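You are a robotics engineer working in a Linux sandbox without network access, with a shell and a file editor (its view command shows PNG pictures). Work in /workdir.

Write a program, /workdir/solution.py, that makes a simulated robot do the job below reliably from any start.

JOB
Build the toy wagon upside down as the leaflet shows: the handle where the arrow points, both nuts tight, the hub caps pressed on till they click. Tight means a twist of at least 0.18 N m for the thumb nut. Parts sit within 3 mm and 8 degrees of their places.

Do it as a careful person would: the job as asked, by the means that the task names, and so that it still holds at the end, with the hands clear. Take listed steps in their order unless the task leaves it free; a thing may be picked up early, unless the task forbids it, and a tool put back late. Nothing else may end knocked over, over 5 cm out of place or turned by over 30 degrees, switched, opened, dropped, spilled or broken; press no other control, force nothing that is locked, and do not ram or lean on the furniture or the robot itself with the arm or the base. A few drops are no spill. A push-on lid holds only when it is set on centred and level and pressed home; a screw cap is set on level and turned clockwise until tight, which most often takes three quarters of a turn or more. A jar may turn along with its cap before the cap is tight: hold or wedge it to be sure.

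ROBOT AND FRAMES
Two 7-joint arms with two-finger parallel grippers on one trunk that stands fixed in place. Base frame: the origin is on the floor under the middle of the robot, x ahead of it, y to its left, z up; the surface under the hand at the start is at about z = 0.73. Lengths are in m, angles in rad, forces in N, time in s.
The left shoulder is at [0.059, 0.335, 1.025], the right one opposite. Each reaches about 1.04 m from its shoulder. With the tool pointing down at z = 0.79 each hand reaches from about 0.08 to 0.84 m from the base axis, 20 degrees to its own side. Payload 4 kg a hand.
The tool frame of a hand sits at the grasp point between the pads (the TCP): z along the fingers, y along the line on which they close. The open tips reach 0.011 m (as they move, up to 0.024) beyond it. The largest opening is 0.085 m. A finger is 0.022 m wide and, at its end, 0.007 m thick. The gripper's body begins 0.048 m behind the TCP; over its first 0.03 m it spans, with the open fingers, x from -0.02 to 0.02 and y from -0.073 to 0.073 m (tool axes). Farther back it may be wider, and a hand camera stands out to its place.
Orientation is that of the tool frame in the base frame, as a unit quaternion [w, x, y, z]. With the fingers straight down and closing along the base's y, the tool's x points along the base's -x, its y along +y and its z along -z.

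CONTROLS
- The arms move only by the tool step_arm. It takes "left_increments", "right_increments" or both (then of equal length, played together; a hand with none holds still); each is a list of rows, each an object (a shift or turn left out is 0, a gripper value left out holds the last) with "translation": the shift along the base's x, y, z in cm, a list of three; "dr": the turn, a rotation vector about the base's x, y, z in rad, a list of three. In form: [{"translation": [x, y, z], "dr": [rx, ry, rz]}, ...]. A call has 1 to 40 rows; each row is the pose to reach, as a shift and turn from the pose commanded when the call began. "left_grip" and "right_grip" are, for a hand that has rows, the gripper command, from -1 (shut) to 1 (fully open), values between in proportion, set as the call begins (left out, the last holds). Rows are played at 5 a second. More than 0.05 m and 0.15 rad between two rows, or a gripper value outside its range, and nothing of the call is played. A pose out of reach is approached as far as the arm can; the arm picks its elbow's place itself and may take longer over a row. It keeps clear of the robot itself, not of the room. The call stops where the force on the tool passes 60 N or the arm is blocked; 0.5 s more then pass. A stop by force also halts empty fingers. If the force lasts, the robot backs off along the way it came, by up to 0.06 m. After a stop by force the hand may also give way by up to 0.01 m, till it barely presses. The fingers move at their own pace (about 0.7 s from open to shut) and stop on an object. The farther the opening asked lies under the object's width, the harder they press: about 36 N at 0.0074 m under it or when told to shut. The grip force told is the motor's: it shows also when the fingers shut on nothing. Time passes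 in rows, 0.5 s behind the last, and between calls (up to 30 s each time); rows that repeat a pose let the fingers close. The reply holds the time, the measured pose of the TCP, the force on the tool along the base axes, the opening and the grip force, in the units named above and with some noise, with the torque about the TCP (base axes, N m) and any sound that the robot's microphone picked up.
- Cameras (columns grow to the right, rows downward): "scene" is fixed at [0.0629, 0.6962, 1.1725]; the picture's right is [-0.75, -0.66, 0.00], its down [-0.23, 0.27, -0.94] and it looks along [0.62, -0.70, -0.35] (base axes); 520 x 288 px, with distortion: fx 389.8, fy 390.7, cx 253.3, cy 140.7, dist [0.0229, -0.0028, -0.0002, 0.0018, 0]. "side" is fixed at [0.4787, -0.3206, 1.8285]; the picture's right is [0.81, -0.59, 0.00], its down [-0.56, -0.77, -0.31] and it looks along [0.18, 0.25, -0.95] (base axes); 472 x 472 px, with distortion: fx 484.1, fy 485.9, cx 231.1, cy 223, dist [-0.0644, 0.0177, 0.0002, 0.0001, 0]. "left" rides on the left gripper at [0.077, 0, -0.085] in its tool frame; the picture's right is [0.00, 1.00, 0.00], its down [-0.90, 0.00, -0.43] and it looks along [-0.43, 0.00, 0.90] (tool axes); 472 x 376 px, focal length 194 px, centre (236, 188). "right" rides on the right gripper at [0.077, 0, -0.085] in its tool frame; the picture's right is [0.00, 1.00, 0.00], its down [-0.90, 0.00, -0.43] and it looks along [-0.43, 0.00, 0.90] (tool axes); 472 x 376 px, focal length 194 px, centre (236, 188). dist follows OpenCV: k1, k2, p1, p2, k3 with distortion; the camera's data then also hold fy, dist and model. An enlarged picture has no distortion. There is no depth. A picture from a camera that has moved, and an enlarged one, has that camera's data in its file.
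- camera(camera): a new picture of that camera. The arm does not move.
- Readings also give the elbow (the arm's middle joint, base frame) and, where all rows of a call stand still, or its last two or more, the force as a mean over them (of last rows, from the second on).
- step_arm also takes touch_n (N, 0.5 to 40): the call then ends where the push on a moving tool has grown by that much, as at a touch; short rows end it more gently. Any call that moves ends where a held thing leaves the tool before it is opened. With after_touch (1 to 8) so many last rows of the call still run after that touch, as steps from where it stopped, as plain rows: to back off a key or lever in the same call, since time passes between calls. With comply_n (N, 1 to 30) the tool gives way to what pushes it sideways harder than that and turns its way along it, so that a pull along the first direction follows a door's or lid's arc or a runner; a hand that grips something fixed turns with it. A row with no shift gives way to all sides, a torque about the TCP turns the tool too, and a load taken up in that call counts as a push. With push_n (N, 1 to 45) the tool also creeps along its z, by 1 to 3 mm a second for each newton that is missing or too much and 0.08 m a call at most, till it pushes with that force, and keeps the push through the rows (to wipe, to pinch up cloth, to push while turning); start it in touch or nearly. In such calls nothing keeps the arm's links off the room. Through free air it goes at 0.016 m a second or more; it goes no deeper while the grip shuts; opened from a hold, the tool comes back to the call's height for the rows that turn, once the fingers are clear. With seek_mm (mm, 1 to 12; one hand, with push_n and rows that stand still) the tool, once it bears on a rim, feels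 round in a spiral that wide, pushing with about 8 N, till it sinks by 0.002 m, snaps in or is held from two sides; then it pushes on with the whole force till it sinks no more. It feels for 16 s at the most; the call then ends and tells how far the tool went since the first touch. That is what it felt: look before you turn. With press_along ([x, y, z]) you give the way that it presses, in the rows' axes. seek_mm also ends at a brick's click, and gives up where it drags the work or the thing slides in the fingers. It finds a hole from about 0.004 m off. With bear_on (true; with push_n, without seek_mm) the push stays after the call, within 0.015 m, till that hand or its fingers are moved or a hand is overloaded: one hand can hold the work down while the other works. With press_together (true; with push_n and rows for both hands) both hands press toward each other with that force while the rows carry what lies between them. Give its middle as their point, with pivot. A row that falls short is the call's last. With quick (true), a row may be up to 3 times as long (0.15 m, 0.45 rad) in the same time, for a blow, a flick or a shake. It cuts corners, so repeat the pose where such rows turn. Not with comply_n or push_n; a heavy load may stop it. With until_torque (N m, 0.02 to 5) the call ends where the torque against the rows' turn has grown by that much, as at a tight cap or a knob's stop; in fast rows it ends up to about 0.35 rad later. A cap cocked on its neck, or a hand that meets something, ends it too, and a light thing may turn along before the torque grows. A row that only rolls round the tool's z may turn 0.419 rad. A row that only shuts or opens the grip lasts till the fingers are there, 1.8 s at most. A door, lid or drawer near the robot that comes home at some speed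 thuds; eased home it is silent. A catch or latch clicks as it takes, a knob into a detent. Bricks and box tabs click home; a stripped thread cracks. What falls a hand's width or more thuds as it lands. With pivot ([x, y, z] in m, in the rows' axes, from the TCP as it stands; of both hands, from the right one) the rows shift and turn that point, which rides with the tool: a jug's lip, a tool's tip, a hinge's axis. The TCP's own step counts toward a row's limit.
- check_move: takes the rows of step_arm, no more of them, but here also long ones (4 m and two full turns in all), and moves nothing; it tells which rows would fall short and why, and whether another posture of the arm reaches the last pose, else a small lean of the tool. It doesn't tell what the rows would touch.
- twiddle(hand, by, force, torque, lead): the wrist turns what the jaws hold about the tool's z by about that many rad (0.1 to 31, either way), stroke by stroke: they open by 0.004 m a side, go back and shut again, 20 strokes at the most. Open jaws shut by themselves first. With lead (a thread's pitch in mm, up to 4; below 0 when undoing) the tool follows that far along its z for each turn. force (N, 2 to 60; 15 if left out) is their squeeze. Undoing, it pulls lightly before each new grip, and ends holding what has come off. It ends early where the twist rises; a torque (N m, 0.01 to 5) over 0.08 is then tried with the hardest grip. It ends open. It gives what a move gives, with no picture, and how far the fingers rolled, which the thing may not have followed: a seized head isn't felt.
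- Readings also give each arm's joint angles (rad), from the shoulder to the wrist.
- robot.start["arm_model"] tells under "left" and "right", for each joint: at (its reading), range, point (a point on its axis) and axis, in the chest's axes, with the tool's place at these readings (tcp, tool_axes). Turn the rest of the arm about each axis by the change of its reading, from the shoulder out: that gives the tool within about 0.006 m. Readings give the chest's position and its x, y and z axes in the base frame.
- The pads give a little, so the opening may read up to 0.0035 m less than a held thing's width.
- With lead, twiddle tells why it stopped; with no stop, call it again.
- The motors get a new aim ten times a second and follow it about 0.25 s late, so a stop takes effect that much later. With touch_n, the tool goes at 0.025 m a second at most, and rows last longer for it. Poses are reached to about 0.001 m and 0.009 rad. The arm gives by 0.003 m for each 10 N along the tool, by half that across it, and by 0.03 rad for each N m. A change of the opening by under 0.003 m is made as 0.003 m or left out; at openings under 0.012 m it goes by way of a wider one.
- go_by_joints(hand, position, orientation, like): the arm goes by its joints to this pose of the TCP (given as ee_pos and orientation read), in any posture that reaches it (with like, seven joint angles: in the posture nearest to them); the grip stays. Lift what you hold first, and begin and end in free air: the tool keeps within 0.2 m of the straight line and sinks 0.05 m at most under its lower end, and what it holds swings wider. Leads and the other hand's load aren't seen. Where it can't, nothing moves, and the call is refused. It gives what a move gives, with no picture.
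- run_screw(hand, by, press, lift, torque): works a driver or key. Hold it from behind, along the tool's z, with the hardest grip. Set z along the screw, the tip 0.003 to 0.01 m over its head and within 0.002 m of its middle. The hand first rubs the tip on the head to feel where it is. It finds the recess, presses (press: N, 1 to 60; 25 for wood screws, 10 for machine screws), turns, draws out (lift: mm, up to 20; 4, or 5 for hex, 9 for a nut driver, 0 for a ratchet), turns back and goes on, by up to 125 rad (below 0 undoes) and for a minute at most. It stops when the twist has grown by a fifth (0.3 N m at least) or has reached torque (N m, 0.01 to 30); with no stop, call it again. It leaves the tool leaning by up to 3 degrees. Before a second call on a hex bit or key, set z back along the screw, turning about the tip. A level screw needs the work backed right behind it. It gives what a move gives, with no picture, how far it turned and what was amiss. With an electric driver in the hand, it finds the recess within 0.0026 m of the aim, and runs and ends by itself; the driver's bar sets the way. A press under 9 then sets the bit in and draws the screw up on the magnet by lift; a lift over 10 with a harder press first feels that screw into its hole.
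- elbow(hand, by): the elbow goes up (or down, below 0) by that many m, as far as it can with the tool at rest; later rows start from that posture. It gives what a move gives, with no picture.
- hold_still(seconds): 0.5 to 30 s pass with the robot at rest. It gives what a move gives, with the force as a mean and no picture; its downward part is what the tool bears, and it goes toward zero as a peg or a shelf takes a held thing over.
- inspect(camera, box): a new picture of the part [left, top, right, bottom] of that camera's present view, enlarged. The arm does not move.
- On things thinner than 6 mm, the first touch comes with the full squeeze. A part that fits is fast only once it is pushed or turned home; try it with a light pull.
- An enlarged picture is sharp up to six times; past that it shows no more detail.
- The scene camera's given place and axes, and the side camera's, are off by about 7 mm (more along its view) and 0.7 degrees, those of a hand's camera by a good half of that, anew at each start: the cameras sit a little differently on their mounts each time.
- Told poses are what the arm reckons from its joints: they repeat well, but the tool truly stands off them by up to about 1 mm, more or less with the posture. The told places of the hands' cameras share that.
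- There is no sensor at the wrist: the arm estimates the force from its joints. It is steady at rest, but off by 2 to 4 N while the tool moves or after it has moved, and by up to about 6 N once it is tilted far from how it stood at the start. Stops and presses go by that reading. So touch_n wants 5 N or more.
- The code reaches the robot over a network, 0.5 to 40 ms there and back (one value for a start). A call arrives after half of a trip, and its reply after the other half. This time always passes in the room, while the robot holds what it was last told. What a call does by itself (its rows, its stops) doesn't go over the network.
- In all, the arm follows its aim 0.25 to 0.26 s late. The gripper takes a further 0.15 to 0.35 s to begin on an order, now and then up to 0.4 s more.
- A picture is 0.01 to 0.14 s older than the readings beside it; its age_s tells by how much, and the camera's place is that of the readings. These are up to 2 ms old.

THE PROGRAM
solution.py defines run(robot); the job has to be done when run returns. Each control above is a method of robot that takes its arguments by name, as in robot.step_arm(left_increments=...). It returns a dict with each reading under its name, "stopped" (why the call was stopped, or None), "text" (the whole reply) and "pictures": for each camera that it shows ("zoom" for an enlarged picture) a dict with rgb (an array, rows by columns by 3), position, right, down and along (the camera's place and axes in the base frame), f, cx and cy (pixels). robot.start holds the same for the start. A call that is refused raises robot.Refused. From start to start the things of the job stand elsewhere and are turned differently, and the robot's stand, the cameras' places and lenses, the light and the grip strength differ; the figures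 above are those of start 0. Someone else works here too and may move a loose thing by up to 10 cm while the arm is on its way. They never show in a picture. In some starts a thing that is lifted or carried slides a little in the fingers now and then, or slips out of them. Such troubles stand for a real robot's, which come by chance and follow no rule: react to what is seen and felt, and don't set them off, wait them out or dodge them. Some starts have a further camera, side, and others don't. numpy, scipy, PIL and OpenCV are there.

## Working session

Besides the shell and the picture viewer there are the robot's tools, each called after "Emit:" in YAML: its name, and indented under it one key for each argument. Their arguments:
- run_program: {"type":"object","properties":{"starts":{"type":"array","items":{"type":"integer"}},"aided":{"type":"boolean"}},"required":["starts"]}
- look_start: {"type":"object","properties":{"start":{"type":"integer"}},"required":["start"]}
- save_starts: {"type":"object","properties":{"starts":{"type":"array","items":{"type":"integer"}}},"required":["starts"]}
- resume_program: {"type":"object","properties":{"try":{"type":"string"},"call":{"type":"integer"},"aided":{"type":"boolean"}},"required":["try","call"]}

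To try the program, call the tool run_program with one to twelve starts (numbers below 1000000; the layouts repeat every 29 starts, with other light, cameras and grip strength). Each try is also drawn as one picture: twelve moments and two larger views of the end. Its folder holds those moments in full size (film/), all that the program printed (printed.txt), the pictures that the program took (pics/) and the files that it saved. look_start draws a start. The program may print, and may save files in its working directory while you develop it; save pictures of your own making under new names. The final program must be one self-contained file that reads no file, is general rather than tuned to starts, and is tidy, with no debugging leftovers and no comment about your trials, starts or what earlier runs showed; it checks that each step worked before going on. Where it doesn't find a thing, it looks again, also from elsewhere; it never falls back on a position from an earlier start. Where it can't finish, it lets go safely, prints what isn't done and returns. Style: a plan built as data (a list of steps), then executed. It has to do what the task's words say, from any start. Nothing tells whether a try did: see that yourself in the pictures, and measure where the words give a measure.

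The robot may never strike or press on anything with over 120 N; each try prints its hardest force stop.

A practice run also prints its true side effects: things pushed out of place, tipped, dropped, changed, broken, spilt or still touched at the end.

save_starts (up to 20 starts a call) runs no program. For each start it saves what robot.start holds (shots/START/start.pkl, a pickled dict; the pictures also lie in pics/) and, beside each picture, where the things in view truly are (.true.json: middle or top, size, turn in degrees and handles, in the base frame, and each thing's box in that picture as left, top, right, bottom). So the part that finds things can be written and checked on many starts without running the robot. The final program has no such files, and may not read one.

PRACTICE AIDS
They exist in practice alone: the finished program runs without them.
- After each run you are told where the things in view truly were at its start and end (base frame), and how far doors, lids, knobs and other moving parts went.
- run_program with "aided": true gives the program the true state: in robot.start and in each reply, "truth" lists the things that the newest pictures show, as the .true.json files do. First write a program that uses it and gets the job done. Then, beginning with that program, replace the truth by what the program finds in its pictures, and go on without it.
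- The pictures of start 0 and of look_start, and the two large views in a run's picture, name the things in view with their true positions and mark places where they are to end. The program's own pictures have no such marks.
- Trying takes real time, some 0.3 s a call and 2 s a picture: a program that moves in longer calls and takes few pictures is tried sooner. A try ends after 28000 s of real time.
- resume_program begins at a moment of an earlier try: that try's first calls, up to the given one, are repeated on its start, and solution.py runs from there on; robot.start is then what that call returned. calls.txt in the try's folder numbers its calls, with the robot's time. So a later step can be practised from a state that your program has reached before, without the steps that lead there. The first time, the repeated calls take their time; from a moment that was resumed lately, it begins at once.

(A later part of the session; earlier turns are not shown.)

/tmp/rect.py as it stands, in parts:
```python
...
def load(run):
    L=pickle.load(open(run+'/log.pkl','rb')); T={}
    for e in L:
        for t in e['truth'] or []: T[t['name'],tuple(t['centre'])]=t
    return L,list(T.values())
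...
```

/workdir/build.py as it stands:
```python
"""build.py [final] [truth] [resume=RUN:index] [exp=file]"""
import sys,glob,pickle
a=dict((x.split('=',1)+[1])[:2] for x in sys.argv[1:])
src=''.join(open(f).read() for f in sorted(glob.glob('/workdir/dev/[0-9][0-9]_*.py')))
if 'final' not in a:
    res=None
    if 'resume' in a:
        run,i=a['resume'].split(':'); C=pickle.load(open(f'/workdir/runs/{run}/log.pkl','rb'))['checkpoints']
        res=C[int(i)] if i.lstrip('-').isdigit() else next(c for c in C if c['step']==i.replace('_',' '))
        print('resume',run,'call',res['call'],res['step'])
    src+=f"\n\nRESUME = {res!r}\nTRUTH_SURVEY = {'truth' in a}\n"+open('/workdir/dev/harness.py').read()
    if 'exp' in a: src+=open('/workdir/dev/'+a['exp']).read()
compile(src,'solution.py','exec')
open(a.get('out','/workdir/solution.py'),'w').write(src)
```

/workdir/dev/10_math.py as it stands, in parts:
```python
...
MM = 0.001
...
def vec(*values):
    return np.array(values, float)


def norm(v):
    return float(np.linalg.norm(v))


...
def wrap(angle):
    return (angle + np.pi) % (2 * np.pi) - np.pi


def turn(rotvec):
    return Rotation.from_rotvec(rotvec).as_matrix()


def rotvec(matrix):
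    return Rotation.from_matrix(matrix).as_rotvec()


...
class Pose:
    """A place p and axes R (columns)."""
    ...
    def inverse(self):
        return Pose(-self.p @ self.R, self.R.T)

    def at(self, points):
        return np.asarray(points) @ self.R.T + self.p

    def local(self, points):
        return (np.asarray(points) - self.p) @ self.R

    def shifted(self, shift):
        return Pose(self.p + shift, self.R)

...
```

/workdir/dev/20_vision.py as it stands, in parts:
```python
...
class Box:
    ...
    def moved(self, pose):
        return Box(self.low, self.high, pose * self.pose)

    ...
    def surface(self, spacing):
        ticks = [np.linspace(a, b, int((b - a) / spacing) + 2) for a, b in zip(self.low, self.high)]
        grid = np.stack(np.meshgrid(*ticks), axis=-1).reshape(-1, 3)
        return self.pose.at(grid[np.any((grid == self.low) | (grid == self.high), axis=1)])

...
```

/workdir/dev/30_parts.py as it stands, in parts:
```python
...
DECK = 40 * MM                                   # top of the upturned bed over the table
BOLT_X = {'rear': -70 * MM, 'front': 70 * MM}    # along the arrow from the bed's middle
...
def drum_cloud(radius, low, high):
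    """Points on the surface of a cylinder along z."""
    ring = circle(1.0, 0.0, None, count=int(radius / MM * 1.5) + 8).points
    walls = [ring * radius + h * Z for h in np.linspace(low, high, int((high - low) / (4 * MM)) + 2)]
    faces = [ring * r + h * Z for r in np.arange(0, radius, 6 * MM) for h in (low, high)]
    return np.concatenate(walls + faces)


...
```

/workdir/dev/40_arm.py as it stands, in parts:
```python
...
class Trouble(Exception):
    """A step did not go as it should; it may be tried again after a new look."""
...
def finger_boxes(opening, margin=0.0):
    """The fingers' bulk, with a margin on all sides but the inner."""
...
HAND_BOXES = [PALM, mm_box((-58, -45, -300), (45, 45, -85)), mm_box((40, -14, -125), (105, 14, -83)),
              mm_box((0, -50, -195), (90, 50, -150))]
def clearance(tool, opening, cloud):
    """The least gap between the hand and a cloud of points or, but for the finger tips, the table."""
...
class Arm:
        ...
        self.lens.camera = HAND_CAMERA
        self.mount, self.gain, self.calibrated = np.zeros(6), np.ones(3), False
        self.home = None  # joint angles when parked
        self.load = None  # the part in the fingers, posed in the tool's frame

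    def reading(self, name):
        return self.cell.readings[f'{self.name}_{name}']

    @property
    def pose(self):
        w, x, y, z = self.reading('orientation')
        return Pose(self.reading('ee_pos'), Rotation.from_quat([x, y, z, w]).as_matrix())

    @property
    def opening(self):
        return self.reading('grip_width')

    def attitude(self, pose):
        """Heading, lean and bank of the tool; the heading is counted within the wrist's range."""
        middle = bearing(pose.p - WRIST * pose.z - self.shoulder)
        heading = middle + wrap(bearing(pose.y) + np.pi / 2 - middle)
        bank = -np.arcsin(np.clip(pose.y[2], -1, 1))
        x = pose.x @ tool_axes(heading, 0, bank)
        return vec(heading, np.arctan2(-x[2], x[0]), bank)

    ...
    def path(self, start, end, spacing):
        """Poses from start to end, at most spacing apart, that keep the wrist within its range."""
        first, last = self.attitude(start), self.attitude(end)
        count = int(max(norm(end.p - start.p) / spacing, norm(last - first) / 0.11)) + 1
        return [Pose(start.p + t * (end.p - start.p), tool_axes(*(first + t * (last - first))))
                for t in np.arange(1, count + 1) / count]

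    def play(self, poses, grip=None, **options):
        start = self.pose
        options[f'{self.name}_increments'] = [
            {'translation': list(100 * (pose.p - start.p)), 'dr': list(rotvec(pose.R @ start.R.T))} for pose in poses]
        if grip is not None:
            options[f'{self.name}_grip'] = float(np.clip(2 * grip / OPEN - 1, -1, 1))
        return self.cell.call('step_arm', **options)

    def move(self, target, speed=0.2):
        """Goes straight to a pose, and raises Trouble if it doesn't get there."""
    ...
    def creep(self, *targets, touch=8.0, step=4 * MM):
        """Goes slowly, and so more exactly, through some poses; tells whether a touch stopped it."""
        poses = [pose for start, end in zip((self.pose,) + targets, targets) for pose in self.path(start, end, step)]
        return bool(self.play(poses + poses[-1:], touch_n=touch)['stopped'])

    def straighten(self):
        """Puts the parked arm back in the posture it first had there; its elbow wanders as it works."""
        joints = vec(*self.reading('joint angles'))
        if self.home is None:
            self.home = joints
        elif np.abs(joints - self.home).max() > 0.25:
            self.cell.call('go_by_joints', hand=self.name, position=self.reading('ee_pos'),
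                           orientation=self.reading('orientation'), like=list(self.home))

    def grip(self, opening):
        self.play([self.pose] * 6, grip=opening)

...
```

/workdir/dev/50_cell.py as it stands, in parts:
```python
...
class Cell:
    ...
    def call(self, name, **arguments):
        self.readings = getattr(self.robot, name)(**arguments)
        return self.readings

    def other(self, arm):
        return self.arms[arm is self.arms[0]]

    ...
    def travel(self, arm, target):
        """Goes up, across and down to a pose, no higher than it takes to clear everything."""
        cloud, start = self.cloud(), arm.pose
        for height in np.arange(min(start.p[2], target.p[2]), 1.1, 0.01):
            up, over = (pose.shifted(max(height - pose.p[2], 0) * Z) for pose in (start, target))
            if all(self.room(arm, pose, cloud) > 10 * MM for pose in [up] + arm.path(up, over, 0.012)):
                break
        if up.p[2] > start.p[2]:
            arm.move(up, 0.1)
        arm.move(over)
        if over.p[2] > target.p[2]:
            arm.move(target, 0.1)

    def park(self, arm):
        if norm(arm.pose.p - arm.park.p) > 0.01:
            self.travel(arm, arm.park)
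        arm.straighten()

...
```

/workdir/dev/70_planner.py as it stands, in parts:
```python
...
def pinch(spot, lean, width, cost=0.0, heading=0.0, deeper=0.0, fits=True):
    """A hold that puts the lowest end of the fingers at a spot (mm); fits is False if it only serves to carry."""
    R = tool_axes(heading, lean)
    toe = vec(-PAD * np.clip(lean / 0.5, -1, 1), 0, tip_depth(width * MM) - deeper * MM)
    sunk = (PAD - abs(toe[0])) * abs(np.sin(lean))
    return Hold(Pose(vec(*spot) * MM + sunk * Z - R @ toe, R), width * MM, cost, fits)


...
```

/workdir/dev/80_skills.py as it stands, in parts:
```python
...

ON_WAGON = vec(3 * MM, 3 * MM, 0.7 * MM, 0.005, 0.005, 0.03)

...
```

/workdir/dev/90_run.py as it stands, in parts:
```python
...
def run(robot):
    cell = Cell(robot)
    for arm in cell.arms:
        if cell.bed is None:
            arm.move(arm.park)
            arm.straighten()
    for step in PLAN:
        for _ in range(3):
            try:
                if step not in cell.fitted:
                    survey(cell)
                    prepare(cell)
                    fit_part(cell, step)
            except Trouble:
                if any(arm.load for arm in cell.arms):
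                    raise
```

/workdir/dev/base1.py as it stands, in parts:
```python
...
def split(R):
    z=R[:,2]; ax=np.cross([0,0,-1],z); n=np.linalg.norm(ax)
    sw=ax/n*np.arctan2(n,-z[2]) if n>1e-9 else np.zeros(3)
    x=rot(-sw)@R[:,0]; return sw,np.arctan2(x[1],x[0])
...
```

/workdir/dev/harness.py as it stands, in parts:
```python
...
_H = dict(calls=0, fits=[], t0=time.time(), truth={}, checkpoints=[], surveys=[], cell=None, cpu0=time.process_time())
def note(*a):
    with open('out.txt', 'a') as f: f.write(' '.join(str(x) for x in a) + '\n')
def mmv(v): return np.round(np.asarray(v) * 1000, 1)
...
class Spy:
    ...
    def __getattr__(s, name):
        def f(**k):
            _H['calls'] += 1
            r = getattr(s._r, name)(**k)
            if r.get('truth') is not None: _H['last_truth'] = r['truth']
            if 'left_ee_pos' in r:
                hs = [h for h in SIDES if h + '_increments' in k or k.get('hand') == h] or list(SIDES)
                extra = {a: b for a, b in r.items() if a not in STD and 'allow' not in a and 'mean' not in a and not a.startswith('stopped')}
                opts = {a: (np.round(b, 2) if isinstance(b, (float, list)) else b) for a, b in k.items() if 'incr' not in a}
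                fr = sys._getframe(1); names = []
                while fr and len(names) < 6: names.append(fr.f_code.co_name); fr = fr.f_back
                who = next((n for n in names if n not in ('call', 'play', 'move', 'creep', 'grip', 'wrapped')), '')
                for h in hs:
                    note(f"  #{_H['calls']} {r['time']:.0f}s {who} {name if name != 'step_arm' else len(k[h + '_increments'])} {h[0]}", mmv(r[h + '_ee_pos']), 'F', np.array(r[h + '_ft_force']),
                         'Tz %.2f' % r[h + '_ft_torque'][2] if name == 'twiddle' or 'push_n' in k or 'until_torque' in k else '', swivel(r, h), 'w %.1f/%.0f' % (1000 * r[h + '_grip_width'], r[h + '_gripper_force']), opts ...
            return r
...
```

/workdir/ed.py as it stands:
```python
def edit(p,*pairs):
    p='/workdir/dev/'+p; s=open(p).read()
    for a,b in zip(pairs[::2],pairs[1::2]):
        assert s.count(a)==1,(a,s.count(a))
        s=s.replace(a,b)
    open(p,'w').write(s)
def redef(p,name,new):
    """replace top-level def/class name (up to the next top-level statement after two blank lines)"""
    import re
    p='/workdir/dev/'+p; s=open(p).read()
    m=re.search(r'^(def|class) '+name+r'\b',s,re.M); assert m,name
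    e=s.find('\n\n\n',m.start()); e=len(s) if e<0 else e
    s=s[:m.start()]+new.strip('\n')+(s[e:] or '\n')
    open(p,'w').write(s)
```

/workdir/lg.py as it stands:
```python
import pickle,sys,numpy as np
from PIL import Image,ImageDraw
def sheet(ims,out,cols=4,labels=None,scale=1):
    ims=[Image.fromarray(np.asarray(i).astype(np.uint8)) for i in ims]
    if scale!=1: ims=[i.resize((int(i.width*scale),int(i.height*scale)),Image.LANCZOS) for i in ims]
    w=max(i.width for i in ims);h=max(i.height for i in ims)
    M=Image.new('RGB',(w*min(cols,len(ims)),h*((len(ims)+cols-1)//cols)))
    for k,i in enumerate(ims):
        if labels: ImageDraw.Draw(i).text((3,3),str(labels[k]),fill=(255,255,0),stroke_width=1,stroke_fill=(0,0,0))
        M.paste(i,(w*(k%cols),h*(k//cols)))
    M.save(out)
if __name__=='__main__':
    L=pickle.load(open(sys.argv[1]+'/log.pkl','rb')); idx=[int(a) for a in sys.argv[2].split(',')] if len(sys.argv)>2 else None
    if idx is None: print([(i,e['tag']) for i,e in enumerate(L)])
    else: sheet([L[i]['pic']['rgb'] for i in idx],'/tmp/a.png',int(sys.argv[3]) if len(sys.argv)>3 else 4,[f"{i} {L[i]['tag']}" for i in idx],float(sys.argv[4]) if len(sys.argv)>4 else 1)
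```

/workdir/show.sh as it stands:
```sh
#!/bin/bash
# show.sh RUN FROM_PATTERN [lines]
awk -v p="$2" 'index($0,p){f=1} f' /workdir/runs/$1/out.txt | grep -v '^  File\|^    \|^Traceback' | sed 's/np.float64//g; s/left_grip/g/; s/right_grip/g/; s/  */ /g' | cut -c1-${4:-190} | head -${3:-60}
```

Emit:
resume_program:
  try: "012_start16"
  call: 156
  aided: true

```text
start 16: the program ran to its end; ended at 750 s after 318 calls; force stops 0; side effects: none; picture: runs/013_start16/film.png
truly, at the start (base frame, m): wagon bed middle [0.648, -0.036, 0.778], turned -57.0 degrees; axle beam middle [0.541, 0.284, 0.747], turned -98.0 degrees; wagon wheel middle [0.741, 0.229, 0.764], turned 177.0 degrees; wagon wheel middle [0.738, 0.163, 0.764], turned 177.0 degrees; thick washer middle [0.837, -0.123, 0.74], turned -84.0 degrees; axle beam middle [0.531, -0.233, 0.747], turned -76.0 degrees; wagon wheel middle [0.735, -0.223, 0.764], turned -23.0 degrees; wagon wheel middle [0.709, -0.283, 0.764], turned -23.0 degrees; thick washer middle [0.842, -0.173, 0.74], turned -84.0 degrees; wagon handle middle [0.828, 0.209, 0.736], turned -3.0 degrees; hub cap middle [0.601, 0.138, 0.739], turned -57.0 degrees; hub cap middle [0.665, 0.152, 0.739], turned -78.0 degrees; thumb nut middle [0.552, -0.373, 0.737], turned -65.0 degrees; hub cap middle [0.613, -0.226, 0.739], turned -99.0 degrees; hub cap middle [0.622, -0.305, 0.739], turned -96.0 degrees; thumb nut middle [0.711, -0.366, 0.737], turned -107.0 degrees
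truly, at the end (base frame, m): wagon bed middle [0.507, 0.054, 0.778], turned 14.0 degrees; axle beam middle [0.49, 0.122, 0.787], turned 14.0 degrees; wagon wheel middle [0.742, 0.229, 0.764], turned 177.0 degrees; wagon wheel middle [0.748, 0.117, 0.745], turned 115.0 degrees; thick washer middle [0.524, -0.014, 0.802], turned 65.0 degrees; axle beam middle [0.524, -0.014, 0.787], turned 13.0 degrees; wagon wheel middle [0.724, -0.252, 0.756], turned 66.0 degrees; wagon wheel middle [0.707, -0.289, 0.765], turned 52.0 degrees; thick washer middle [0.49, 0.123, 0.816], turned 54.0 degrees; wagon handle middle [0.468, 0.19, 0.798], turned 18.0 degrees; hub cap middle [0.705, 0.081, 0.739], turned 102.0 degrees; hub cap middle [0.665, 0.152, 0.739], turned -78.0 degrees; thumb nut middle [0.523, -0.014, 0.811], turned 99.0 degrees; hub cap middle [0.613, -0.226, 0.739], turned -99.0 degrees; hub cap middle [0.622, -0.305, 0.739], turned -96.0 degrees; thumb nut middle [0.711, -0.366, 0.737], turned -107.0 degrees
```

```bash
cd /workdir && ./show.sh 013_start16 'fit_part rear washer' 400 250 | grep -v 'travel\|pick 6\|pick 4\|pick 3\|pick 13' | sed 's/sw [-0-9. q]* w/w/' | head -52 ; python3 fv.py 013_start16 0-9 5 0.6
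```

```text
fit_part rear washer [#161 cpu 0 real 49]
pick right washer [ 837. -123. 738.] [1.05, 0.74, -0.0] -> [528.3 -16.1 800. ] [1.92, 0.74, -0.0] score -0.91 [#161 cpu 2 real 52]
 fit0 pick washer_edges sup 0.89 n 72 at [ 837.3 -122.8 738. ] d [0.3 0.2 0. ] dr [ 0. -0. 0.]
line_up [#168 cpu 2 real 65]
 fit1 line_up bed_edges sup 1.00 n 112 at [597.1 -9.9 729.9] d [-0.9 0.1 -0.1] dr [ 0. 0. -0.4]
 fit2 check_load washer_edges sup 0.85 n 67 at [526.8 -15.3 826. ] d [-0.4 -0.3 -0.9] dr [-0. -0. 0.]
 fit3 check_load washer_edges sup 0.91 n 75 at [527.1 -15.3 824.7] d [-0.1 -0.3 -2.2] dr [-12.6 -4.6 0.1]
 #175 268s line_up 3 r [529.6 -22.7 843.5] F [ 1.1 1.9 -2.2] w 22.0/38 {'touch_n': (8.0)} 
 #176 270s push_on 5 r [530.5 -23.4 831. ] F [-0.1 0.5 0.6] w 22.0/38 {'touch_n': 6} 
 #177 272s let_go 6 r [530.6 -23.2 831.9] F [-0.5 0.9 0.2] w 36.0/0 {'g': (-0.15)} 
 #178 273s let_go 4 r [531.1 -22.9 866.7] F [ 1.3 0.6 -0.6] w 36.0/0 
survey [#179 cpu 3 real 85]
 truth on wagon [('beam', [69.3, -0.0, 40.0]), ('washer', [-70.3, 0.1, 70.0]), ('beam', [-70.3, 0.1, 40.0]), ('handle', [68.8, -0.2, 53.0])] bed [598. -10. 730.] 5
fit_part front washer [#181 cpu 3 real 86]
pick right washer [ 842. -173. 738.] [1.05, 0.74, -0.0] -> [667.7 -3.9 811. ] [1.66, 0.74, -0.0] score -0.03 [#181 cpu 4 real 87]
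 fit4 pick washer_edges sup 0.83 n 72 at [ 842.4 -172.4 738. ] d [0.4 0.6 0. ] dr [ 0. -0. -0.]
line_up [#188 cpu 4 real 97]
 fit5 line_up bed_edges sup 1.00 n 112 at [597.5 -9.7 729.8] d [-0.5 0.3 -0.2] dr [ 0. 0. -0.4]
 fit6 check_load washer_edges sup 0.91 n 67 at [667. -4.1 838.7] d [-0.2 -0.1 -0.5] dr [-0. -0. -0.]
 fit7 check_load washer_edges sup 0.88 n 67 at [667. -4.3 838.7] d [-0.2 -0.3 -0.6] dr [-4.7 -0.4 -0. ]
 #195 298s line_up 3 r [668.4 -11.6 854.1] F [-0.1 1.5 -0.4] w 22.0/38 {'touch_n': (8.0)} 
 #196 300s push_on 5 r [668.8 -12.6 842.7] F [ 0. -0.5 0. ] w 22.0/38 {'touch_n': 6} 
 #197 302s let_go 6 r [668.7 -12.6 842.7] F [ 1.6 -0.3 -0.4] w 36.0/0 {'g': (-0.15)} 
 #198 303s let_go 4 r [668. -12.4 878.5] F [ 1.7 -0.1 -0.9] w 36.0/0 
survey [#199 cpu 4 real 117]
 truth on wagon [('beam', [70.3, -0.1, 40.0]), ('washer', [-70.3, 0.1, 70.0]), ('beam', [-70.3, 0.1, 40.0]), ('washer', [70.3, -0.1, 82.0]), ('handle', [68.8, -0.2, 52.0])] bed [598. -10. 730.] 5
fit_part rear nut [#201 cpu 5 real 117]
pick right nut [ 552. -373. 730.] [0.26, -0.0, -0.0] -> [528.3 -16.1 804. ] [1.66, -0.0, -0.0] score -0.08 [#201 cpu 5 real 118]
 fit8 pick nut_edges sup 1.00 n 112 at [ 551.2 -373.1 730.1] d [-0.8 -0.1 0.1] dr [-0. 0. -0.]
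 #206 316s pick 2 r [ 551.2 -373.1 758.4] F [-0.3 1.4 -2.3] w 40.0/0 {'touch_n': (8.0)} 
line_up [#208 cpu 5 real 126]
 fit9 line_up bed_edges sup 1.00 n 112 at [597.6 -9.9 729.9] d [-0.4 0.1 -0.1] dr [ 0. 0. -0.5]
 fit10 check_load nut_edges sup 0.90 n 112 at [528.7 -16.4 827. ] d [-0. 0.3 0.1] dr [-0. 0. 0.]
 fit11 check_load nut_edges sup 0.90 n 112 at [528.7 -16.4 827. ] d [-0.1 0.3 0.1] dr [-0.3 0.1 0. ]
 #213 325s line_up 3 r [528.3 -15.5 848.2] F [ 0. 1.8 -1.2] w 27.5/38 {'touch_n': (8.0)} 
 #214 328s screw_on 13 r [527.6 -15.9 838.2] F [-0.6 0.2 -0.8] w 27.5/38 {'touch_n': 6} stopped in row 11 (right hand): the force on the tool changed by as much as was asked; the commanded pose now lies on the row's line, as far 
nut [-0.3 -0.1 6.2]
 #215 330s screw_on 4 r [527.8 -15.6 837.8] F [-2.6 -1.3 6.1] Tz 0.15 w 26.7/38 {'push_n': 6} 
 #216 331s screw_on 4 r [527.9 -15.7 837.7] F [-0.1 0.1 3. ] Tz 0.14 w 26.7/38 {'push_n': 6} 
 #217 333s screw_on 4 r [527.8 -15.8 837.5] F [-2.3 0. 6.2] Tz 0.05 w 26.7/38 {'push_n': 6} 
 #218 392s screw_on twiddle r [527.5 -14.4 835.6] F [1.1 1.6 0.1] Tz 0.15 w 40.9/0 {'hand': 'right', 'by': 12, 'force': 20, 'torque': (0.25), 'lead': (1.0)} {'fingers rolled': 12.008, 'strokes': 6}
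ft_force: [1.1, 1.6, 0.1]
right_mean force: [1.07, 1.34, 0.01]
right_ft_torque: [-0.39, 0.18, 0.15]
g_width: 0.0409
gper_force: 0.1
right_joint angles: [0.553, 0.798, -0.054, 1.361, 0.026, 0.977, -0.792]
right_elbow: [0.3191, -0.1759, 1.319]
chest position: [-0.0001, -0.0001, 1.0247]
chest axes: [[1.0, 0.0, 0.0], [0.0, 1.0, 0.0], [0.0, 0.0, 1.0]]
fingers rolled: 12.008
strokes: 6
```

View /tmp/a.png

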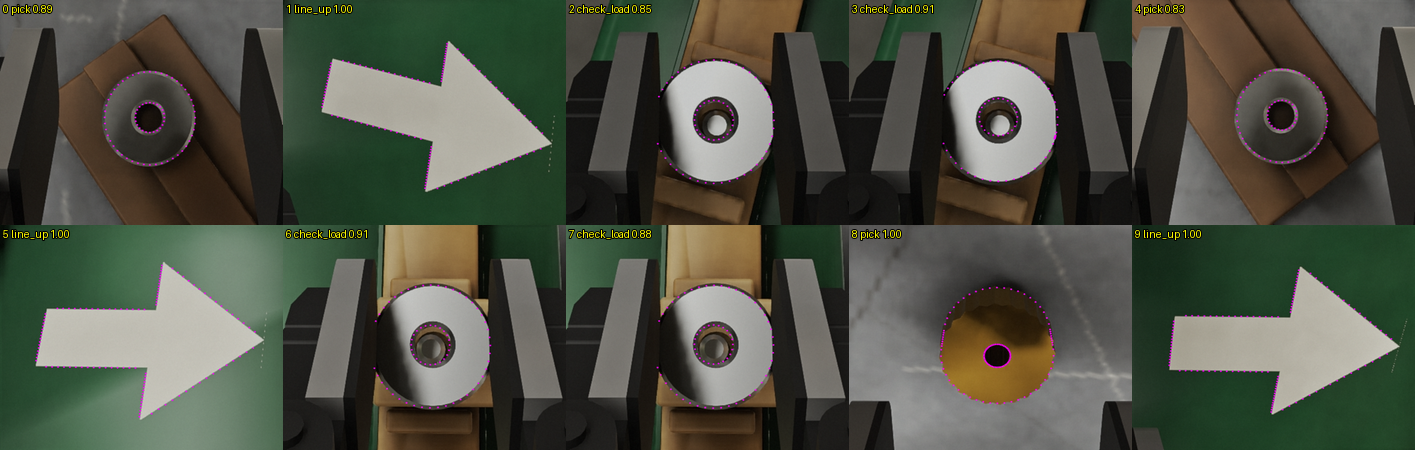

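```bash
cd /workdir && grep -n 'twiddle\|^nut\|truth on\|TROUBLE\|fit_part\|slide_bed' runs/013_start16/out.txt | sed -n '7,30p' | cut -c1-330 | sed 's/sw [-0-9. q]* w/w/; s/np.float64//g'
```

```text
70:nut [-0.3 -0.1  6.2]
74:  #218 392s screw_on twiddle r [527.5 -14.4 835.6] F [1.1 1.6 0.1] Tz 0.15 w 40.9/0 {'hand': 'right', 'by': 12, 'force': 20, 'torque': (0.25), 'lead': (1.0)}  {'fingers rolled': 12.008, 'strokes': 6}
86:nut [-0.4  1.4  3.6]
87:  #219 442s screw_on twiddle r [526.  -14.1 835.2] F [1.4 1.2 0.2] Tz 0.05 w 40.9/0 {'hand': 'right', 'by': 12, 'force': 20, 'torque': (0.25), 'lead': (1.0)}  {'fingers rolled': 12.008, 'strokes': 5}
99:nut [-1.9  1.7  3.2]
100:  #220 501s screw_on twiddle r [526.  -12.8 834.1] F [ 1.1  2.  -1.9] Tz -0.05 w 40.9/0 {'hand': 'right', 'by': 12, 'force': 20, 'torque': (0.25), 'lead': (1.0)}  {'fingers rolled': 12.008, 'strokes': 5}
112:nut [-1.9  3.   2.1]
113:  #221 567s screw_on twiddle r [524.9 -12.8 834.9] F [ 0.9  1.6 -1.2] Tz 0.14 w 40.9/0 {'hand': 'right', 'by': 12, 'force': 20, 'torque': (0.25), 'lead': (1.0)}  {'fingers rolled': 9.948, 'strokes': 7}
125:nut [-3.   3.   2.9]
136:TROUBLE fit_part the right arm did not get to its pose
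146:TROUBLE survey the right arm did not get to its pose
156:TROUBLE survey the right arm did not get to its pose
166:TROUBLE survey the right arm did not get to its pose
176:TROUBLE survey the right arm did not get to its pose
186:TROUBLE survey the right arm did not get to its pose
196:TROUBLE survey the right arm did not get to its pose
206:TROUBLE survey the right arm did not get to its pose
216:TROUBLE survey the right arm did not get to its pose
226:TROUBLE survey the right arm did not get to its pose
236:TROUBLE survey the right arm did not get to its pose
246:TROUBLE survey the right arm did not get to its pose
256:TROUBLE survey the right arm did not get to its pose
266:TROUBLE survey the right arm did not get to its pose
276:TROUBLE survey the right arm did not get to its pose
```

```bash
cd /workdir && sed -n '113,136p' runs/013_start16/out.txt | cut -c1-260; python3 - <<'E'
import pickle,numpy as np
np.set_printoptions(precision=2,suppress=True,linewidth=200)
L=pickle.load(open('/workdir/runs/013_start16/log.pkl','rb'))
for c,h,q,p,R in L['joints']:
    if 212<=c<=226: print(c,h,np.array(q),p*1000,'head',round(np.arctan2(R[1,0],R[0,0]),2), 'tilt',np.round(R[:2,2],3))
E
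ls runs/013_start16/film
```

```text
  #221 567s screw_on twiddle r [524.9 -12.8 834.9] F [ 0.9  1.6 -1.2] Tz 0.14 sw -0.5 q -0.6 1.1 -2.9 w 40.9/0 {'hand': 'right', 'by': 12, 'force': 20, 'torque': np.float64(0.25), 'lead': np.float64(1.0)}  {'fingers rolled': 9.948, 'strokes': 7}
_ft_force: [0.9, 1.6, -1.2]
right_mean force: [0.83, 1.72, -1.11]
right_ft_torque: [-0.32, 0.07, 0.14]
right_grip_width: 0.0409
right_gripper_force: 0.0
right_joint angles: [0.96, 0.869, 0.689, 1.388, -0.581, 1.082, -2.89]
right_elbow: [0.2509, -0.0681, 1.293]
chest position: [-0.0001, -0.0001, 1.0247]
chest axes: [[1.0, 0.0, 0.0], [0.0, 1.0, 0.0], [0.0, 0.0, 1.0]]
fingers rolled: 9.948
strokes: 7
nut [-3.   3.   2.9]
  #222 569s let_go 6 r [524.9 -12.8 834.9] F [ 0.9  1.7 -1.1]  sw -0.5 q -0.6 1.1 -2.9 w 54.8/0 {'right_grip': np.float64(0.29)}  
  #223 570s let_go 4 r [525.2 -12.9 871.3] F [ 1.   2.5 -1.5]  sw -0.5 q -0.6 1.2 -2.9 w 54.8/0   
  #224 572s travel 34 r [529.4 -69.2 903.5] F [ 1.2  1.6 -0.4]  sw -1.8 q -1.5 2.0 -3.1 w 54.8/0   {'right hand out of reach, approached as far as the arm can': 'row 7 (row 7: joint 6, 7 at its end (1 is at the shoulder); short by 0.004 m and 0.052 rad)'}
  #225 573s travel elbow r [529.5 -69.6 903.4] F [ 1.6  1.6 -0.5]  sw -1.8 q -1.4 2.0 -3.1 w 54.8/0 {'hand': 'right', 'by': np.float64(0.15)}  {'right hand out of reach, approached as far as the arm can': 'row 1'}
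  #226 574s travel 28 r [528.8 -72.5 903.4] F [ 1.2  0.7 -1.5]  sw -1.8 q -1.4 2.0 -3.1 w 54.8/0   {'right hand out of reach, approached as far as the arm can': 'row 1 (row 1: joint 6, 7 at its end (1 is at the shoulder); short by 0.008 m and 0.105 rad)'}
  #227 575s travel elbow r [528.8 -72.4 903.4] F [ 1.3  0.6 -1.5]  sw -1.8 q -1.4 2.0 -3.1 w 54.8/0 {'hand': 'right', 'by': np.float64(0.15)}  {'right hand out of reach, approached as far as the arm can': 'row 1'}
  #228 576s travel 28 r [527.8 -74.8 904.6] F [ 1.5  0.2 -1.2]  sw -1.8 q -1.4 2.0 -3.1 w 54.8/0   {'right hand out of reach, approached as far as the arm can': 'row 1 (row 1: joint 6, 7 at its end (1 is at the shoulder); short by 0.008 m and 0.105 rad)'}
  #229 576s travel elbow r [527.8 -74.6 904.7] F [ 1.4  0.2 -1.2]  sw -1.8 q -1.4 2.0 -3.1 w 54.8/0 {'hand': 'right', 'by': np.float64(0.15)}  {'right hand out of reach, approached as far as the arm can': 'row 1'}
  #230 577s travel 28 r [527.3 -75.7 904.6] F [ 1.2  0.3 -2.3]  sw -1.8 q -1.4 2.0 -3.1 w 54.8/0   {'right hand out of reach, approached as far as the arm can': 'row 1 (row 1: joint 6, 7 at its end (1 is at the shoulder); short by 0.008 m and 0.105 rad)'}
  #231 578s travel elbow r [527.8 -76.8 904.5] F [ 0.7  0.9 -2.6]  sw -1.8 q -1.4 2.0 -3.1 w 54.8/0 {'hand': 'right', 'by': np.float64(0.15)}  {'right hand out of reach, approached as far as the arm can': 'row 1'}
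TROUBLE fit_part the right arm did not get to its pose
213 right [ 0.21  0.92 -0.77  1.33  0.66  1.15  0.61] [528.3 -15.5 848.2] head 1.66 tilt [ 0.01 -0.  ]
214 right [ 0.21  0.94 -0.76  1.33  0.66  1.13  0.6 ] [527.6 -15.9 838.2] head 1.65 tilt [-0.  0.]
215 right [ 0.3   0.88 -0.56  1.34  0.48  1.06 -0.08] [527.8 -15.6 837.8] head 0.85 tilt [-0.  0.]
216 right [ 0.4   0.83 -0.35  1.35  0.3   1.02 -0.75] [527.9 -15.7 837.7] head 0.05 tilt [-0.  0.]
217 right [ 0.51  0.8  -0.14  1.35  0.11  0.99 -1.42] [527.8 -15.8 837.5] head -0.75 tilt [-0.    0.01]
218 right [ 0.55  0.8  -0.05  1.36  0.03  0.98 -0.79] [527.5 -14.4 835.6] head -0.19 tilt [-0.    0.02]
219 right [ 0.94  0.87  0.67  1.38 -0.57  1.09 -2.95] [526.  -14.1 835.2] head -2.77 tilt [-0.01  0.01]
220 right [ 0.9   0.84  0.56  1.38 -0.47  1.05 -2.45] [526.  -12.8 834.1] head -2.19 tilt [ 0.01 -0.  ]
221 right [ 0.96  0.87  0.69  1.39 -0.58  1.08 -2.89] [524.9 -12.8 834.9] head -2.71 tilt [0.01 0.  ]
222 right [ 0.96  0.87  0.69  1.39 -0.58  1.08 -2.89] [524.9 -12.8 834.9] head -2.71 tilt [0.01 0.  ]
223 right [ 0.97  0.82  0.71  1.35 -0.55  1.16 -2.92] [525.2 -12.9 871.3] head -2.71 tilt [0.01 0.  ]
224 right [ 1.05  1.38  1.93  1.34 -1.45  2.05 -3.06] [529.4 -69.2 903.5] head 2.87 tilt [-0.08  0.02]
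225 right [ 1.04  1.38  1.93  1.34 -1.45  2.05 -3.06] [529.5 -69.6 903.4] head 2.87 tilt [-0.09  0.02]
226 right [ 1.04  1.38  1.93  1.35 -1.45  2.05 -3.06] [528.8 -72.5 903.4] head 2.86 tilt [-0.09  0.02]
00_184s.png
01_205s.png
02_231s.png
03_244s.png
04_272s.png
05_302s.png
06_392s.png
07_501s.png
08_597s.png
09_629s.png
10_698s.png
11_750s.png
```

```bash
cd /workdir && python3 - <<'E'
from ed import *
edit('40_arm.py',
"""    def straighten(self):
        \"\"\"Puts the parked arm back in the posture it first had there; its elbow wanders as it works.\"\"\"
        joints = vec(*self.reading('joint angles'))
        if self.home is None:
            self.home = joints
        elif np.abs(joints - self.home).max() > 0.25:
            self.cell.call('go_by_joints', hand=self.name, position=self.reading('ee_pos'),
                           orientation=self.reading('orientation'), like=list(self.home))
""","""    def straighten(self):
        \"\"\"Parks the arm, from free air, in the posture it first had there; its elbow wanders as it works.\"\"\"
        joints = vec(*self.reading('joint angles'))
        if self.home is None:
            self.home = joints
        elif np.abs(joints - self.home).max() > 0.25:
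            x, y, z, w = Rotation.from_matrix(self.park.R).as_quat()
            self.cell.call('go_by_joints', hand=self.name, position=list(self.park.p),
                           orientation=[w, x, y, z], like=list(self.home))
""",
"""    def attitude(self, pose):""","""    @property
    def cloud(self):
        return np.concatenate([box.moved(self.pose).surface(12 * MM) for box in finger_boxes(self.opening) + HAND_BOXES])

    def attitude(self, pose):""")
edit('50_cell.py',"        cloud, start = self.cloud(), arm.pose\n","        cloud, start = np.concatenate([self.cloud(), self.other(arm).cloud]), arm.pose\n")
redef('80_skills.py','screw_on','''
def brace(cell, arm, tools, way, keep_off):
    """Sets an arm's shut fingers against the wagon, coming along a way, at the best of some poses."""
    cloud = cell.cloud()

    def score(tool):
        before = tool.shifted(-STAND_OFF * way)
        ease = min(arm.ease(tool), arm.ease(before.shifted(0.05 * Z)))
        room = ease > 0 and min(clearance(before, 0, cloud) / (5 * MM), clearance(tool, 0, keep_off) / (25 * MM), 1)
        return ease + 2 * room if room > 0.3 else -1

    tool = max(tools, key=score)
    if score(tool) < 0:
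        raise Trouble(f'the {arm.name} hand has no room to hold the wagon')
    note('brace', mmv(cell.bed.local(tool.p)), np.round(arm.attitude(tool), 2).tolist(), score(tool))
    arm.grip(0)
    cell.travel(arm, tool.shifted(-STAND_OFF * way))
    return tool


def hold_down(cell, arm, step):
    """Presses the bed onto the table, away from the nut that the other hand is to turn."""
    away = -np.sign(BOLT_X[step.end])
    tools = [cell.bed * pinch((away * x, arm.side * 42, DECK / MM), lean, 0, heading=heading - arm.side * np.pi / 2).tool
             for x in (30, 10, 96) for lean in (0.8, 0.6, 1.0) for heading in (0, 0.35, -0.35, 0.7, -0.7)]
    tool = brace(cell, arm, tools, -Z, cell.other(arm).pose.at(SPINNING_HAND))
    if not arm.creep(tool.shifted(-5 * MM * Z), touch=6, step=1.5 * MM):
        raise Trouble('the fingers did not meet the bed')
    note(arm.play([arm.pose] * 8, push_n=14, press_along=[0, 0, -1], bear_on=True)['text'][:300])


def screw_on(cell, arm, step, slot):
    tool, helper = slot * arm.load.pose.inverse(), cell.other(arm)
    arm.creep(tool.shifted((step.travel + 2 * MM) * Z), tool, touch=6, step=1.5 * MM)
    note('nut', mmv(arm.pose.p - tool.p))
    hold_down(cell, helper, step)
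    for k in range(3):
        r = cell.call('twiddle', hand=arm.name, by=25, force=15, torque=0.3, lead=1.0)
        note([l for l in r['text'].split('\\n') if not l.startswith(('left_', 'right_', 'chest'))], 'left F', r['left_ft_force'], mmv(r['left_ee_pos']), 'real', time.time() - _H['t0'])
        note('nut', mmv(arm.pose.p - tool.p))
        if r['fingers rolled'] < 24.5:
            break
    arm.load = None
    arm.move(arm.pose.shifted(0.16 * Z))
    arm.straighten()
    helper.move(helper.pose.shifted(0.03 * Z), 0.06)
    cell.park(helper)
''')
edit('80_skills.py',"ON_WAGON = vec(","STAND_OFF = 8 * MM\nSPINNING_HAND = np.concatenate([drum_cloud(0.077, -0.083, 0.024), drum_cloud(0.107, -0.3, -0.083)])\nON_WAGON = vec(")
edit('90_run.py',"""                if any(arm.load for arm in cell.arms):
                    raise""","""                raise""")
E
python3 build.py truth resume=013_start16:rear_nut
```

```text
resume 013_start16 call 201 rear nut
```

Emit:
resume_program:
  try: "013_start16"
  call: 201
  aided: true

```text
start 16: the program ran to its end; ended at 536 s after 63 calls; force stops 0; side effects: tw bed is still touched; picture: runs/014_start16/film.png
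truly, at the start (base frame, m): wagon bed middle [0.648, -0.036, 0.778], turned -57.0 degrees; axle beam middle [0.541, 0.284, 0.747], turned -98.0 degrees; wagon wheel middle [0.741, 0.229, 0.764], turned 177.0 degrees; wagon wheel middle [0.738, 0.163, 0.764], turned 177.0 degrees; thick washer middle [0.837, -0.123, 0.74], turned -84.0 degrees; axle beam middle [0.531, -0.233, 0.747], turned -76.0 degrees; wagon wheel middle [0.735, -0.223, 0.764], turned -23.0 degrees; wagon wheel middle [0.709, -0.283, 0.764], turned -23.0 degrees; thick washer middle [0.842, -0.173, 0.74], turned -84.0 degrees; wagon handle middle [0.828, 0.209, 0.736], turned -3.0 degrees; hub cap middle [0.601, 0.138, 0.739], turned -57.0 degrees; hub cap middle [0.665, 0.152, 0.739], turned -78.0 degrees; thumb nut middle [0.552, -0.373, 0.737], turned -65.0 degrees; hub cap middle [0.613, -0.226, 0.739], turned -99.0 degrees; hub cap middle [0.622, -0.305, 0.739], turned -96.0 degrees; thumb nut middle [0.711, -0.366, 0.737], turned -107.0 degrees
truly, at the end (base frame, m): wagon bed middle [0.598, -0.011, 0.778], turned -85.0 degrees; axle beam middle [0.668, -0.006, 0.787], turned -86.0 degrees; wagon wheel middle [0.741, 0.229, 0.764], turned 177.0 degrees; wagon wheel middle [0.738, 0.163, 0.764], turned 177.0 degrees; thick washer middle [0.529, -0.018, 0.802], turned -34.0 degrees; axle beam middle [0.529, -0.017, 0.787], turned -86.0 degrees; wagon wheel middle [0.735, -0.223, 0.764], turned -23.0 degrees; wagon wheel middle [0.709, -0.283, 0.764], turned -23.0 degrees; thick washer middle [0.668, -0.006, 0.815], turned -46.0 degrees; wagon handle middle [0.738, 0.003, 0.798], turned -83.0 degrees; hub cap middle [0.601, 0.138, 0.739], turned -57.0 degrees; hub cap middle [0.665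, 0.152, 0.739], turned -78.0 degrees; thumb nut middle [0.529, -0.017, 0.815], turned 131.0 degrees; hub cap middle [0.613, -0.226, 0.739], turned -99.0 degrees; hub cap middle [0.622, -0.305, 0.739], turned -96.0 degrees; thumb nut middle [0.668, -0.006, 0.827], turned 117.0 degrees
on.py", line 629, in move
    raise Trouble(f'the {self.name} arm did not get to its pose')
<run_path>.Trouble: the right arm did not get to its pose
```

```bash
cd /workdir && ./show.sh 014_start16 'line_up' 400 520 | grep -v 'travel\|pick 6\|pick 4\|pick 3\|pick 13\|pick 2' | sed 's/sw [-0-9. q]* w/w/' | head -64
```

```text
line_up [#213 cpu 0 real 71]
 fit1 line_up bed_edges sup 1.00 n 112 at [597.2 -10.1 730. ] d [-0.8 -0.1 -0. ] dr [ 0. 0. -0.5]
 fit2 check_load nut_edges sup 0.91 n 112 at [527.4 -15.9 827.2] d [-0.1 0.2 0.6] dr [-0.1 0. 0. ]
 fit3 check_load nut_edges sup 0.90 n 112 at [527.4 -16. 827.2] d [-0.1 0.1 0.6] dr [-0.6 0.2 0. ]
 #218 326s line_up 3 r [527.9 -15.5 848.1] F [ 0.4 1.5 -1.5] w 27.5/38 {'touch_n': (8.0)} 
 #219 329s screw_on 13 r [527.5 -15.9 838.9] F [0.7 0.8 0.4] w 27.5/38 {'touch_n': 6} stopped in row 11 (right hand): the force on the tool changed by as much as was asked; the commanded pose now lies on the row's line, as far along as the tool got 
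nut [ 0. -0.3 6.5]
brace [96. 51.8 64.9] [-1.48, 0.8, -0.0] 2.2000000000000224
 #220 332s brace 6 l [ 550.1 300.2 1039.7] F [-0.4 -1.4 -0.9] w 0.0/31 {'g': (-1.0)} 
 #223 339s hold_down 11 l [689.5 50.4 793.7] F [-0.4 -3.2 1.9] w 0.0/31 {'touch_n': 6} stopped in row 11 (left hand): the force on the tool changed by as much as was asked; the commanded pose now lies on the row's line, as far along as the tool got 
 #224 341s hold_down 8 l [689.6 50.5 793.5] F [-4.7 -0.9 13.9] Tz 0.04 w 0.0/28 {'push_n': 14, 'press_along': array([ 0, 0, -1]), 'bear_on': True} {'left_still pressing with': 14}
time: 341.2
left_ee_pos: [0.6896, 0.0505, 0.7935]
left_orientation: [0.265, 0.679, -0.621, 0.289]
left_ft_force: [-4.7, -0.9, 13.9]
left_mean force: [-4.1, -1.16, 12.14]
left_still pressing with: 14
left_ft_torque: [0.07, 0.1, 0.04]
g_width: 0.0
gper_force: 28.0
left_joint angles: [-
 #225 406s screw_on twiddle r [527.9 -16.1 836.8] F [ 0.5 1.2 -2.1] Tz 0.18 w 40.9/0 {'hand': 'right', 'by': 25, 'force': 15, 'torque': (0.3), 'lead': (1.0)} {'left_still pressing with': 14, 'fingers rolled': 16.93, 'strokes': 6}
['time: 406.3', 'fingers rolled: 16.93', 'strokes: 6'] left F [-3.1, -2.1, 13.5] [690.2 50.3 793.6] real 315.3251552581787
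nut [ 0.4 -0.5 4.4]
 #226 409s screw_on 6 r [528.8 -15.9 996.1] F [ 0.4 1.4 -1.9] w 40.9/0 {'left_still pressing with': 14}
 #227 418s straighten go_by_joints r [ 550.2 -300.2 1039.6] F [ 3.2 1.4 -0.1] w 40.9/0 {'hand': 'right', 'position': array([ 0.6, -0.3, 1. ]), 'orientation': array([0. , 1. , 0. , 0.2]), 'like': array([-0.3, 0.2, -0.4, 1.8, 0.2, 0.7, -0.2])} {'left_still pressing with': 14}
 #228 419s screw_on 4 l [689.5 50. 814.2] F [-1. -3.1 -0.3] w 0.0/30 
 #229 421s screw_on elbow l [689.4 49.6 814.3] F [-0.3 -3.5 0.1] w 0.0/30 {'hand': 'left', 'by': (0.15)} {'left hand out of reach, approached as far as the arm can': 'row 1'}
 #230 422s screw_on 2 l [690.3 50.8 823.5] F [ 0.8 -4. 0.9] w 0.0/30 
 #233 428s straighten go_by_joints l [ 549.9 299.9 1040. ] F [ 0. -1.3 -1.6] w 0.0/31 {'hand': 'left', 'position': array([0.6, 0.3, 1. ]), 'orientation': array([0. , 1. , 0. , 0.2]), 'like': array([ 0.1, 0.1, 0.1, 1.8, 0. , 0.7, -0.1])} 
survey [#233 cpu 1 real 350]
 truth on wagon [('beam', [70.3, -0.1, 40.0]), ('washer', [-69.3, 0.0, 70.0]), ('beam', [-69.3, 0.0, 40.0]), ('washer', [70.3, -0.1, 82.0]), ('handle', [69.0, 0.5, 51.0]), ('nut', [-70.2, 1.1, 77.0])] bed [598. -11. 730.] 5
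fit_part front nut [#235 cpu 1 real 351]
pick right nut [ 711. -366. 730.] [0.0, -0.0, -0.0] -> [667.7 -4.9 815. ] [0.61, -0.0, -0.0] score -0.42 [#235 cpu 2 real 352]
 fit4 pick nut_edges sup 1.00 n 112 at [ 710.4 -365.3 730.1] d [-0.6 0.7 0.1] dr [-0. -0. -0.]
line_up [#242 cpu 2 real 362]
 fit5 line_up bed_edges sup 1.00 n 112 at [597.6 -10.6 729.9] d [-0.4 0.4 -0.1] dr [ 0. 0. -0.1]
 fit6 check_load nut_edges sup 0.93 n 101 at [667.8 -4.2 838.3] d [0.5 0.7 0.5] dr [-0. 0. -0.]
 fit7 check_load nut_edges sup 0.93 n 101 at [668. -4.1 838.6] d [0.7 0.8 0.8] dr [-0.4 0.3 -0. ]
 #249 450s line_up 3 r [667.8 -4.2 859.9] F [1.1 0.8 0. ] w 26.7/38 {'touch_n': (8.0)} 
 #250 453s screw_on 14 r [667.3 -5.4 849.5] F [0. 2.4 0.6] w 26.7/38 {'touch_n': 6} stopped in row 12 (right hand): the force on the tool changed by as much as was asked; the commanded pose now lies on the row's line, as far along as the tool got 
nut [-0.1 -0.5 7.4]
brace [-96. 46.7 66.3] [-1.48, 0.6, -0.0] 2.2000000000000126
 #251 455s brace 6 l [ 550.1 299.9 1039.9] F [-0.1 -1.8 -1.5] w 0.0/30 {'g': (-1.0)} 
 #254 462s hold_down 10 l [498.7 26.9 795.4] F [ 0.4 -2.4 1.9] w 0.0/28 {'touch_n': 6} stopped in row 10 (left hand): the force on the tool changed by as much as was asked; the commanded pose now lies on the row's line, as far along as the tool got 
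 #255 464s hold_down 8 l [498.8 26.8 795.3] F [-2.1 -0.4 13.2] Tz -0.03 w 0.0/28 {'push_n': 14, 'press_along': array([ 0, 0, -1]), 'bear_on': True} {'left_still pressing with': 14}
time: 464.1
left_ee_pos: [0.4988, 0.0268, 0.7953]
left_orientation: [0.198, 0.703, -0.647, 0.218]
left_ft_force: [-2.1, -0.4, 13.2]
left_mean force: [-2.13, -0.46, 12.76]
left_still pressing with: 14
left_ft_torque: [-0.09, 0.33, -0.03]
g_width: 0.0
gper_force: 28.3
left_joint angles
 #256 527s screw_on twiddle r [667.3 -5.6 847.5] F [ 1.5 1. -2.5] Tz 0.06 w 40.9/0 {'hand': 'right', 'by': 25, 'force': 15, 'torque': (0.3), 'lead': (1.0)} {'left_still pressing with': 14, 'fingers rolled': 15.533, 'strokes': 6}
['time: 526.9', 'fingers rolled: 15.533', 'strokes: 6'] left F [-1.9, -0.3, 13.0] [499.2 26.7 795.4] real 582.4568326473236
nut [-0.1 -0.7 5.4]
 #257 530s screw_on 6 r [666.3 -6.4 978.9] F [ 1.7 0.1 -2.5] w 40.9/0 {'left_still pressing with': 14, 'right hand out of reach, approached as far as the arm can': 'row 5 (row 5: joint 4 at its end (1 is at the shoulder); short by 0.029 m and 0.0 rad)'}
 #258 531s screw_on elbow r [666.3 -6.4 978.9] F [ 1.6 0.1 -2.5] w 40.9/0 {'hand': 'right', 'by': (0.15)} {'left_still pressing with': 14, 'right hand out of reach, approached as far as the arm can': 'row 1'}
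 #259 532s screw_on 2 r [666. -7.6 982.7] F [ 0.6 0.7 -2.1] w 40.9/0 {'left_still pressing with': 14, 'right hand out of reach, approached as far as the arm can': 'row 1 (row 1: joint 4 at its end (1 is at the shoulder); short by 0.024 m and 0.017 rad)'}
 #260 533s screw_on elbow r [666. -7.6 982.9] F [ 0.7 0.8 -2.2] w 40.9/0 {'hand': 'right', 'by': (0.15)} {'left_still pressing with': 14, 'right hand out of reach, approached as far as the arm can': 'row 1'}
 #261 534s screw_on 2 r [665.8 -7.6 985.4] F [-0.1 0.2 -2.6] w 40.9/0 {'left_still pressing with': 14, 'right hand out of reach, approached as far as the arm can': 'row 1 (row 1: joint 4 at its end (1 is at the shoulder); short by 0.022 m and 0.017 rad)'}
```

```bash
cd /workdir && grep -o '^[a-z_]* .*\[#[0-9]* cpu [0-9]* real [0-9]*\]' runs/013_start16/out.txt | sed 's/ .*\[#/ #/' | sed -n '10,18p'; grep 'END' runs/01[34]*/out.txt; sed -n '208p;232p' runs/013_start16/calls.txt; nproc; uptime; ps aux --sort=-%cpu | head -5 | cut -c1-150
```

```text
fit_part #201 cpu 5 real 117]
pick #201 cpu 5 real 118]
line_up #208 cpu 5 real 126]
survey #231 cpu 6 real 511]
survey #240 cpu 6 real 516]
survey #249 cpu 6 real 520]
survey #258 cpu 6 real 525]
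survey #267 cpu 6 real 530]
survey #276 cpu 6 real 535]
runs/013_start16/out.txt:END calls 474 cpu 7 real 640
runs/014_start16/out.txt:END calls 264 cpu 3 real 605
208 319.4 s step_arm
232 578.1 s inspect
2
 22:43:45 up 11:54,  0 users,  load average: 0.00, 0.00, 0.00
USER       PID %CPU %MEM    VSZ   RSS TTY      STAT START   TIME COMMAND
root      1267  0.2  0.0      0     0 ?        I    20:59   0:14 [kdamond.0]
root         1  0.1  0.3  64964 13004 ?        S<Ll 10:49   1:16 /process_api --firecracker-init --addr 0.0.0.0:2024 --max-ws-buffer-size 32768 --bloc
root      2162  0.0  0.0      0     0 ?        I    21:45   0:00 [kworker/1:0-virtio_vsock]
```

```bash
cd /workdir && python3 - <<'E'
from ed import *
edit('40_arm.py',"""        first, last = self.attitude(start), self.attitude(end)
""","""        first, last = self.attitude(start), self.attitude(end)
        if norm(rotvec(end.R @ start.R.T)) < 0.3:
            last[0] = first[0] + wrap(last[0] - first[0])
""")
edit('80_skills.py',"""    note(arm.play([arm.pose] * 8, push_n=14, press_along=[0, 0, -1], bear_on=True)['text'][:300])
""","""    arm.play([arm.pose] * 8, push_n=14, press_along=[0, 0, -1], bear_on=True)
""","""    for k in range(3):
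        r = cell""","""    for k in range(6):
        r = cell""","""        if r['fingers rolled'] < 24.5:
            break
    arm.load = None
    arm.move(arm.pose.shifted(0.16 * Z))
    arm.straighten()
    helper.move(helper.pose.shifted(0.03 * Z), 0.06)
""","""        if r['stopped'] or len([l for l in r['text'].split('\\n') if not l.startswith(('left_', 'right_', 'chest'))]) > 3:
            break
    arm.load = None
    arm.move(arm.pose.shifted(0.04 * Z))
    arm.play(arm.path(arm.pose, Pose(arm.park.p, arm.pose.R), 0.04))
    arm.straighten()
    helper.play([helper.pose.shifted(k * 0.015 * Z) for k in (1, 2, 3)])
""")
edit('harness.py',"""            r = getattr(s._r, name)(**k)
""","""            t1 = time.time(); r = getattr(s._r, name)(**k); t1 = time.time() - t1
""","""r['stopped'] or '', extra or '')""","""str(r['stopped'] or '').replace('the force on the tool changed by as much as was asked; the commanded pose now lies on the row\\'s line, as far along as the tool got', 'TOUCH').replace('stopped in row', 'row'), extra or '', 'REAL %.0f' % t1 if t1 > 8 else '')""",
"""for a, b in k.items() if 'incr' not in a}""","""for a, b in k.items() if 'incr' not in a and a not in ('hand', 'position', 'orientation', 'like', 'touch_n')}""",
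"""and 'mean' not in a and""","""and 'mean' not in a and 'still press' not in a and""")
open('/workdir/sh2.sh','w').write('''#!/bin/bash
# compact log: sh2.sh RUN FROM [lines] [width]
/workdir/show.sh $1 "$2" 3000 ${4:-260} | grep -v ' travel [0-9]\\| pick [0-9]* [lr] .*w [0-9./]* *\\({.g.*}\\)\\? *$\\|let_go\\|straighten\\|^survey\\|^line_up' | sed 's/sw [-0-9. q]* w/w/; s/ \\[#[0-9]* cpu [0-9]* real / [t/' | head -${3:-60}
''')
E
chmod +x sh2.sh; python3 build.py truth resume=013_start16:rear_nut
```

```text
resume 013_start16 call 201 rear nut
```

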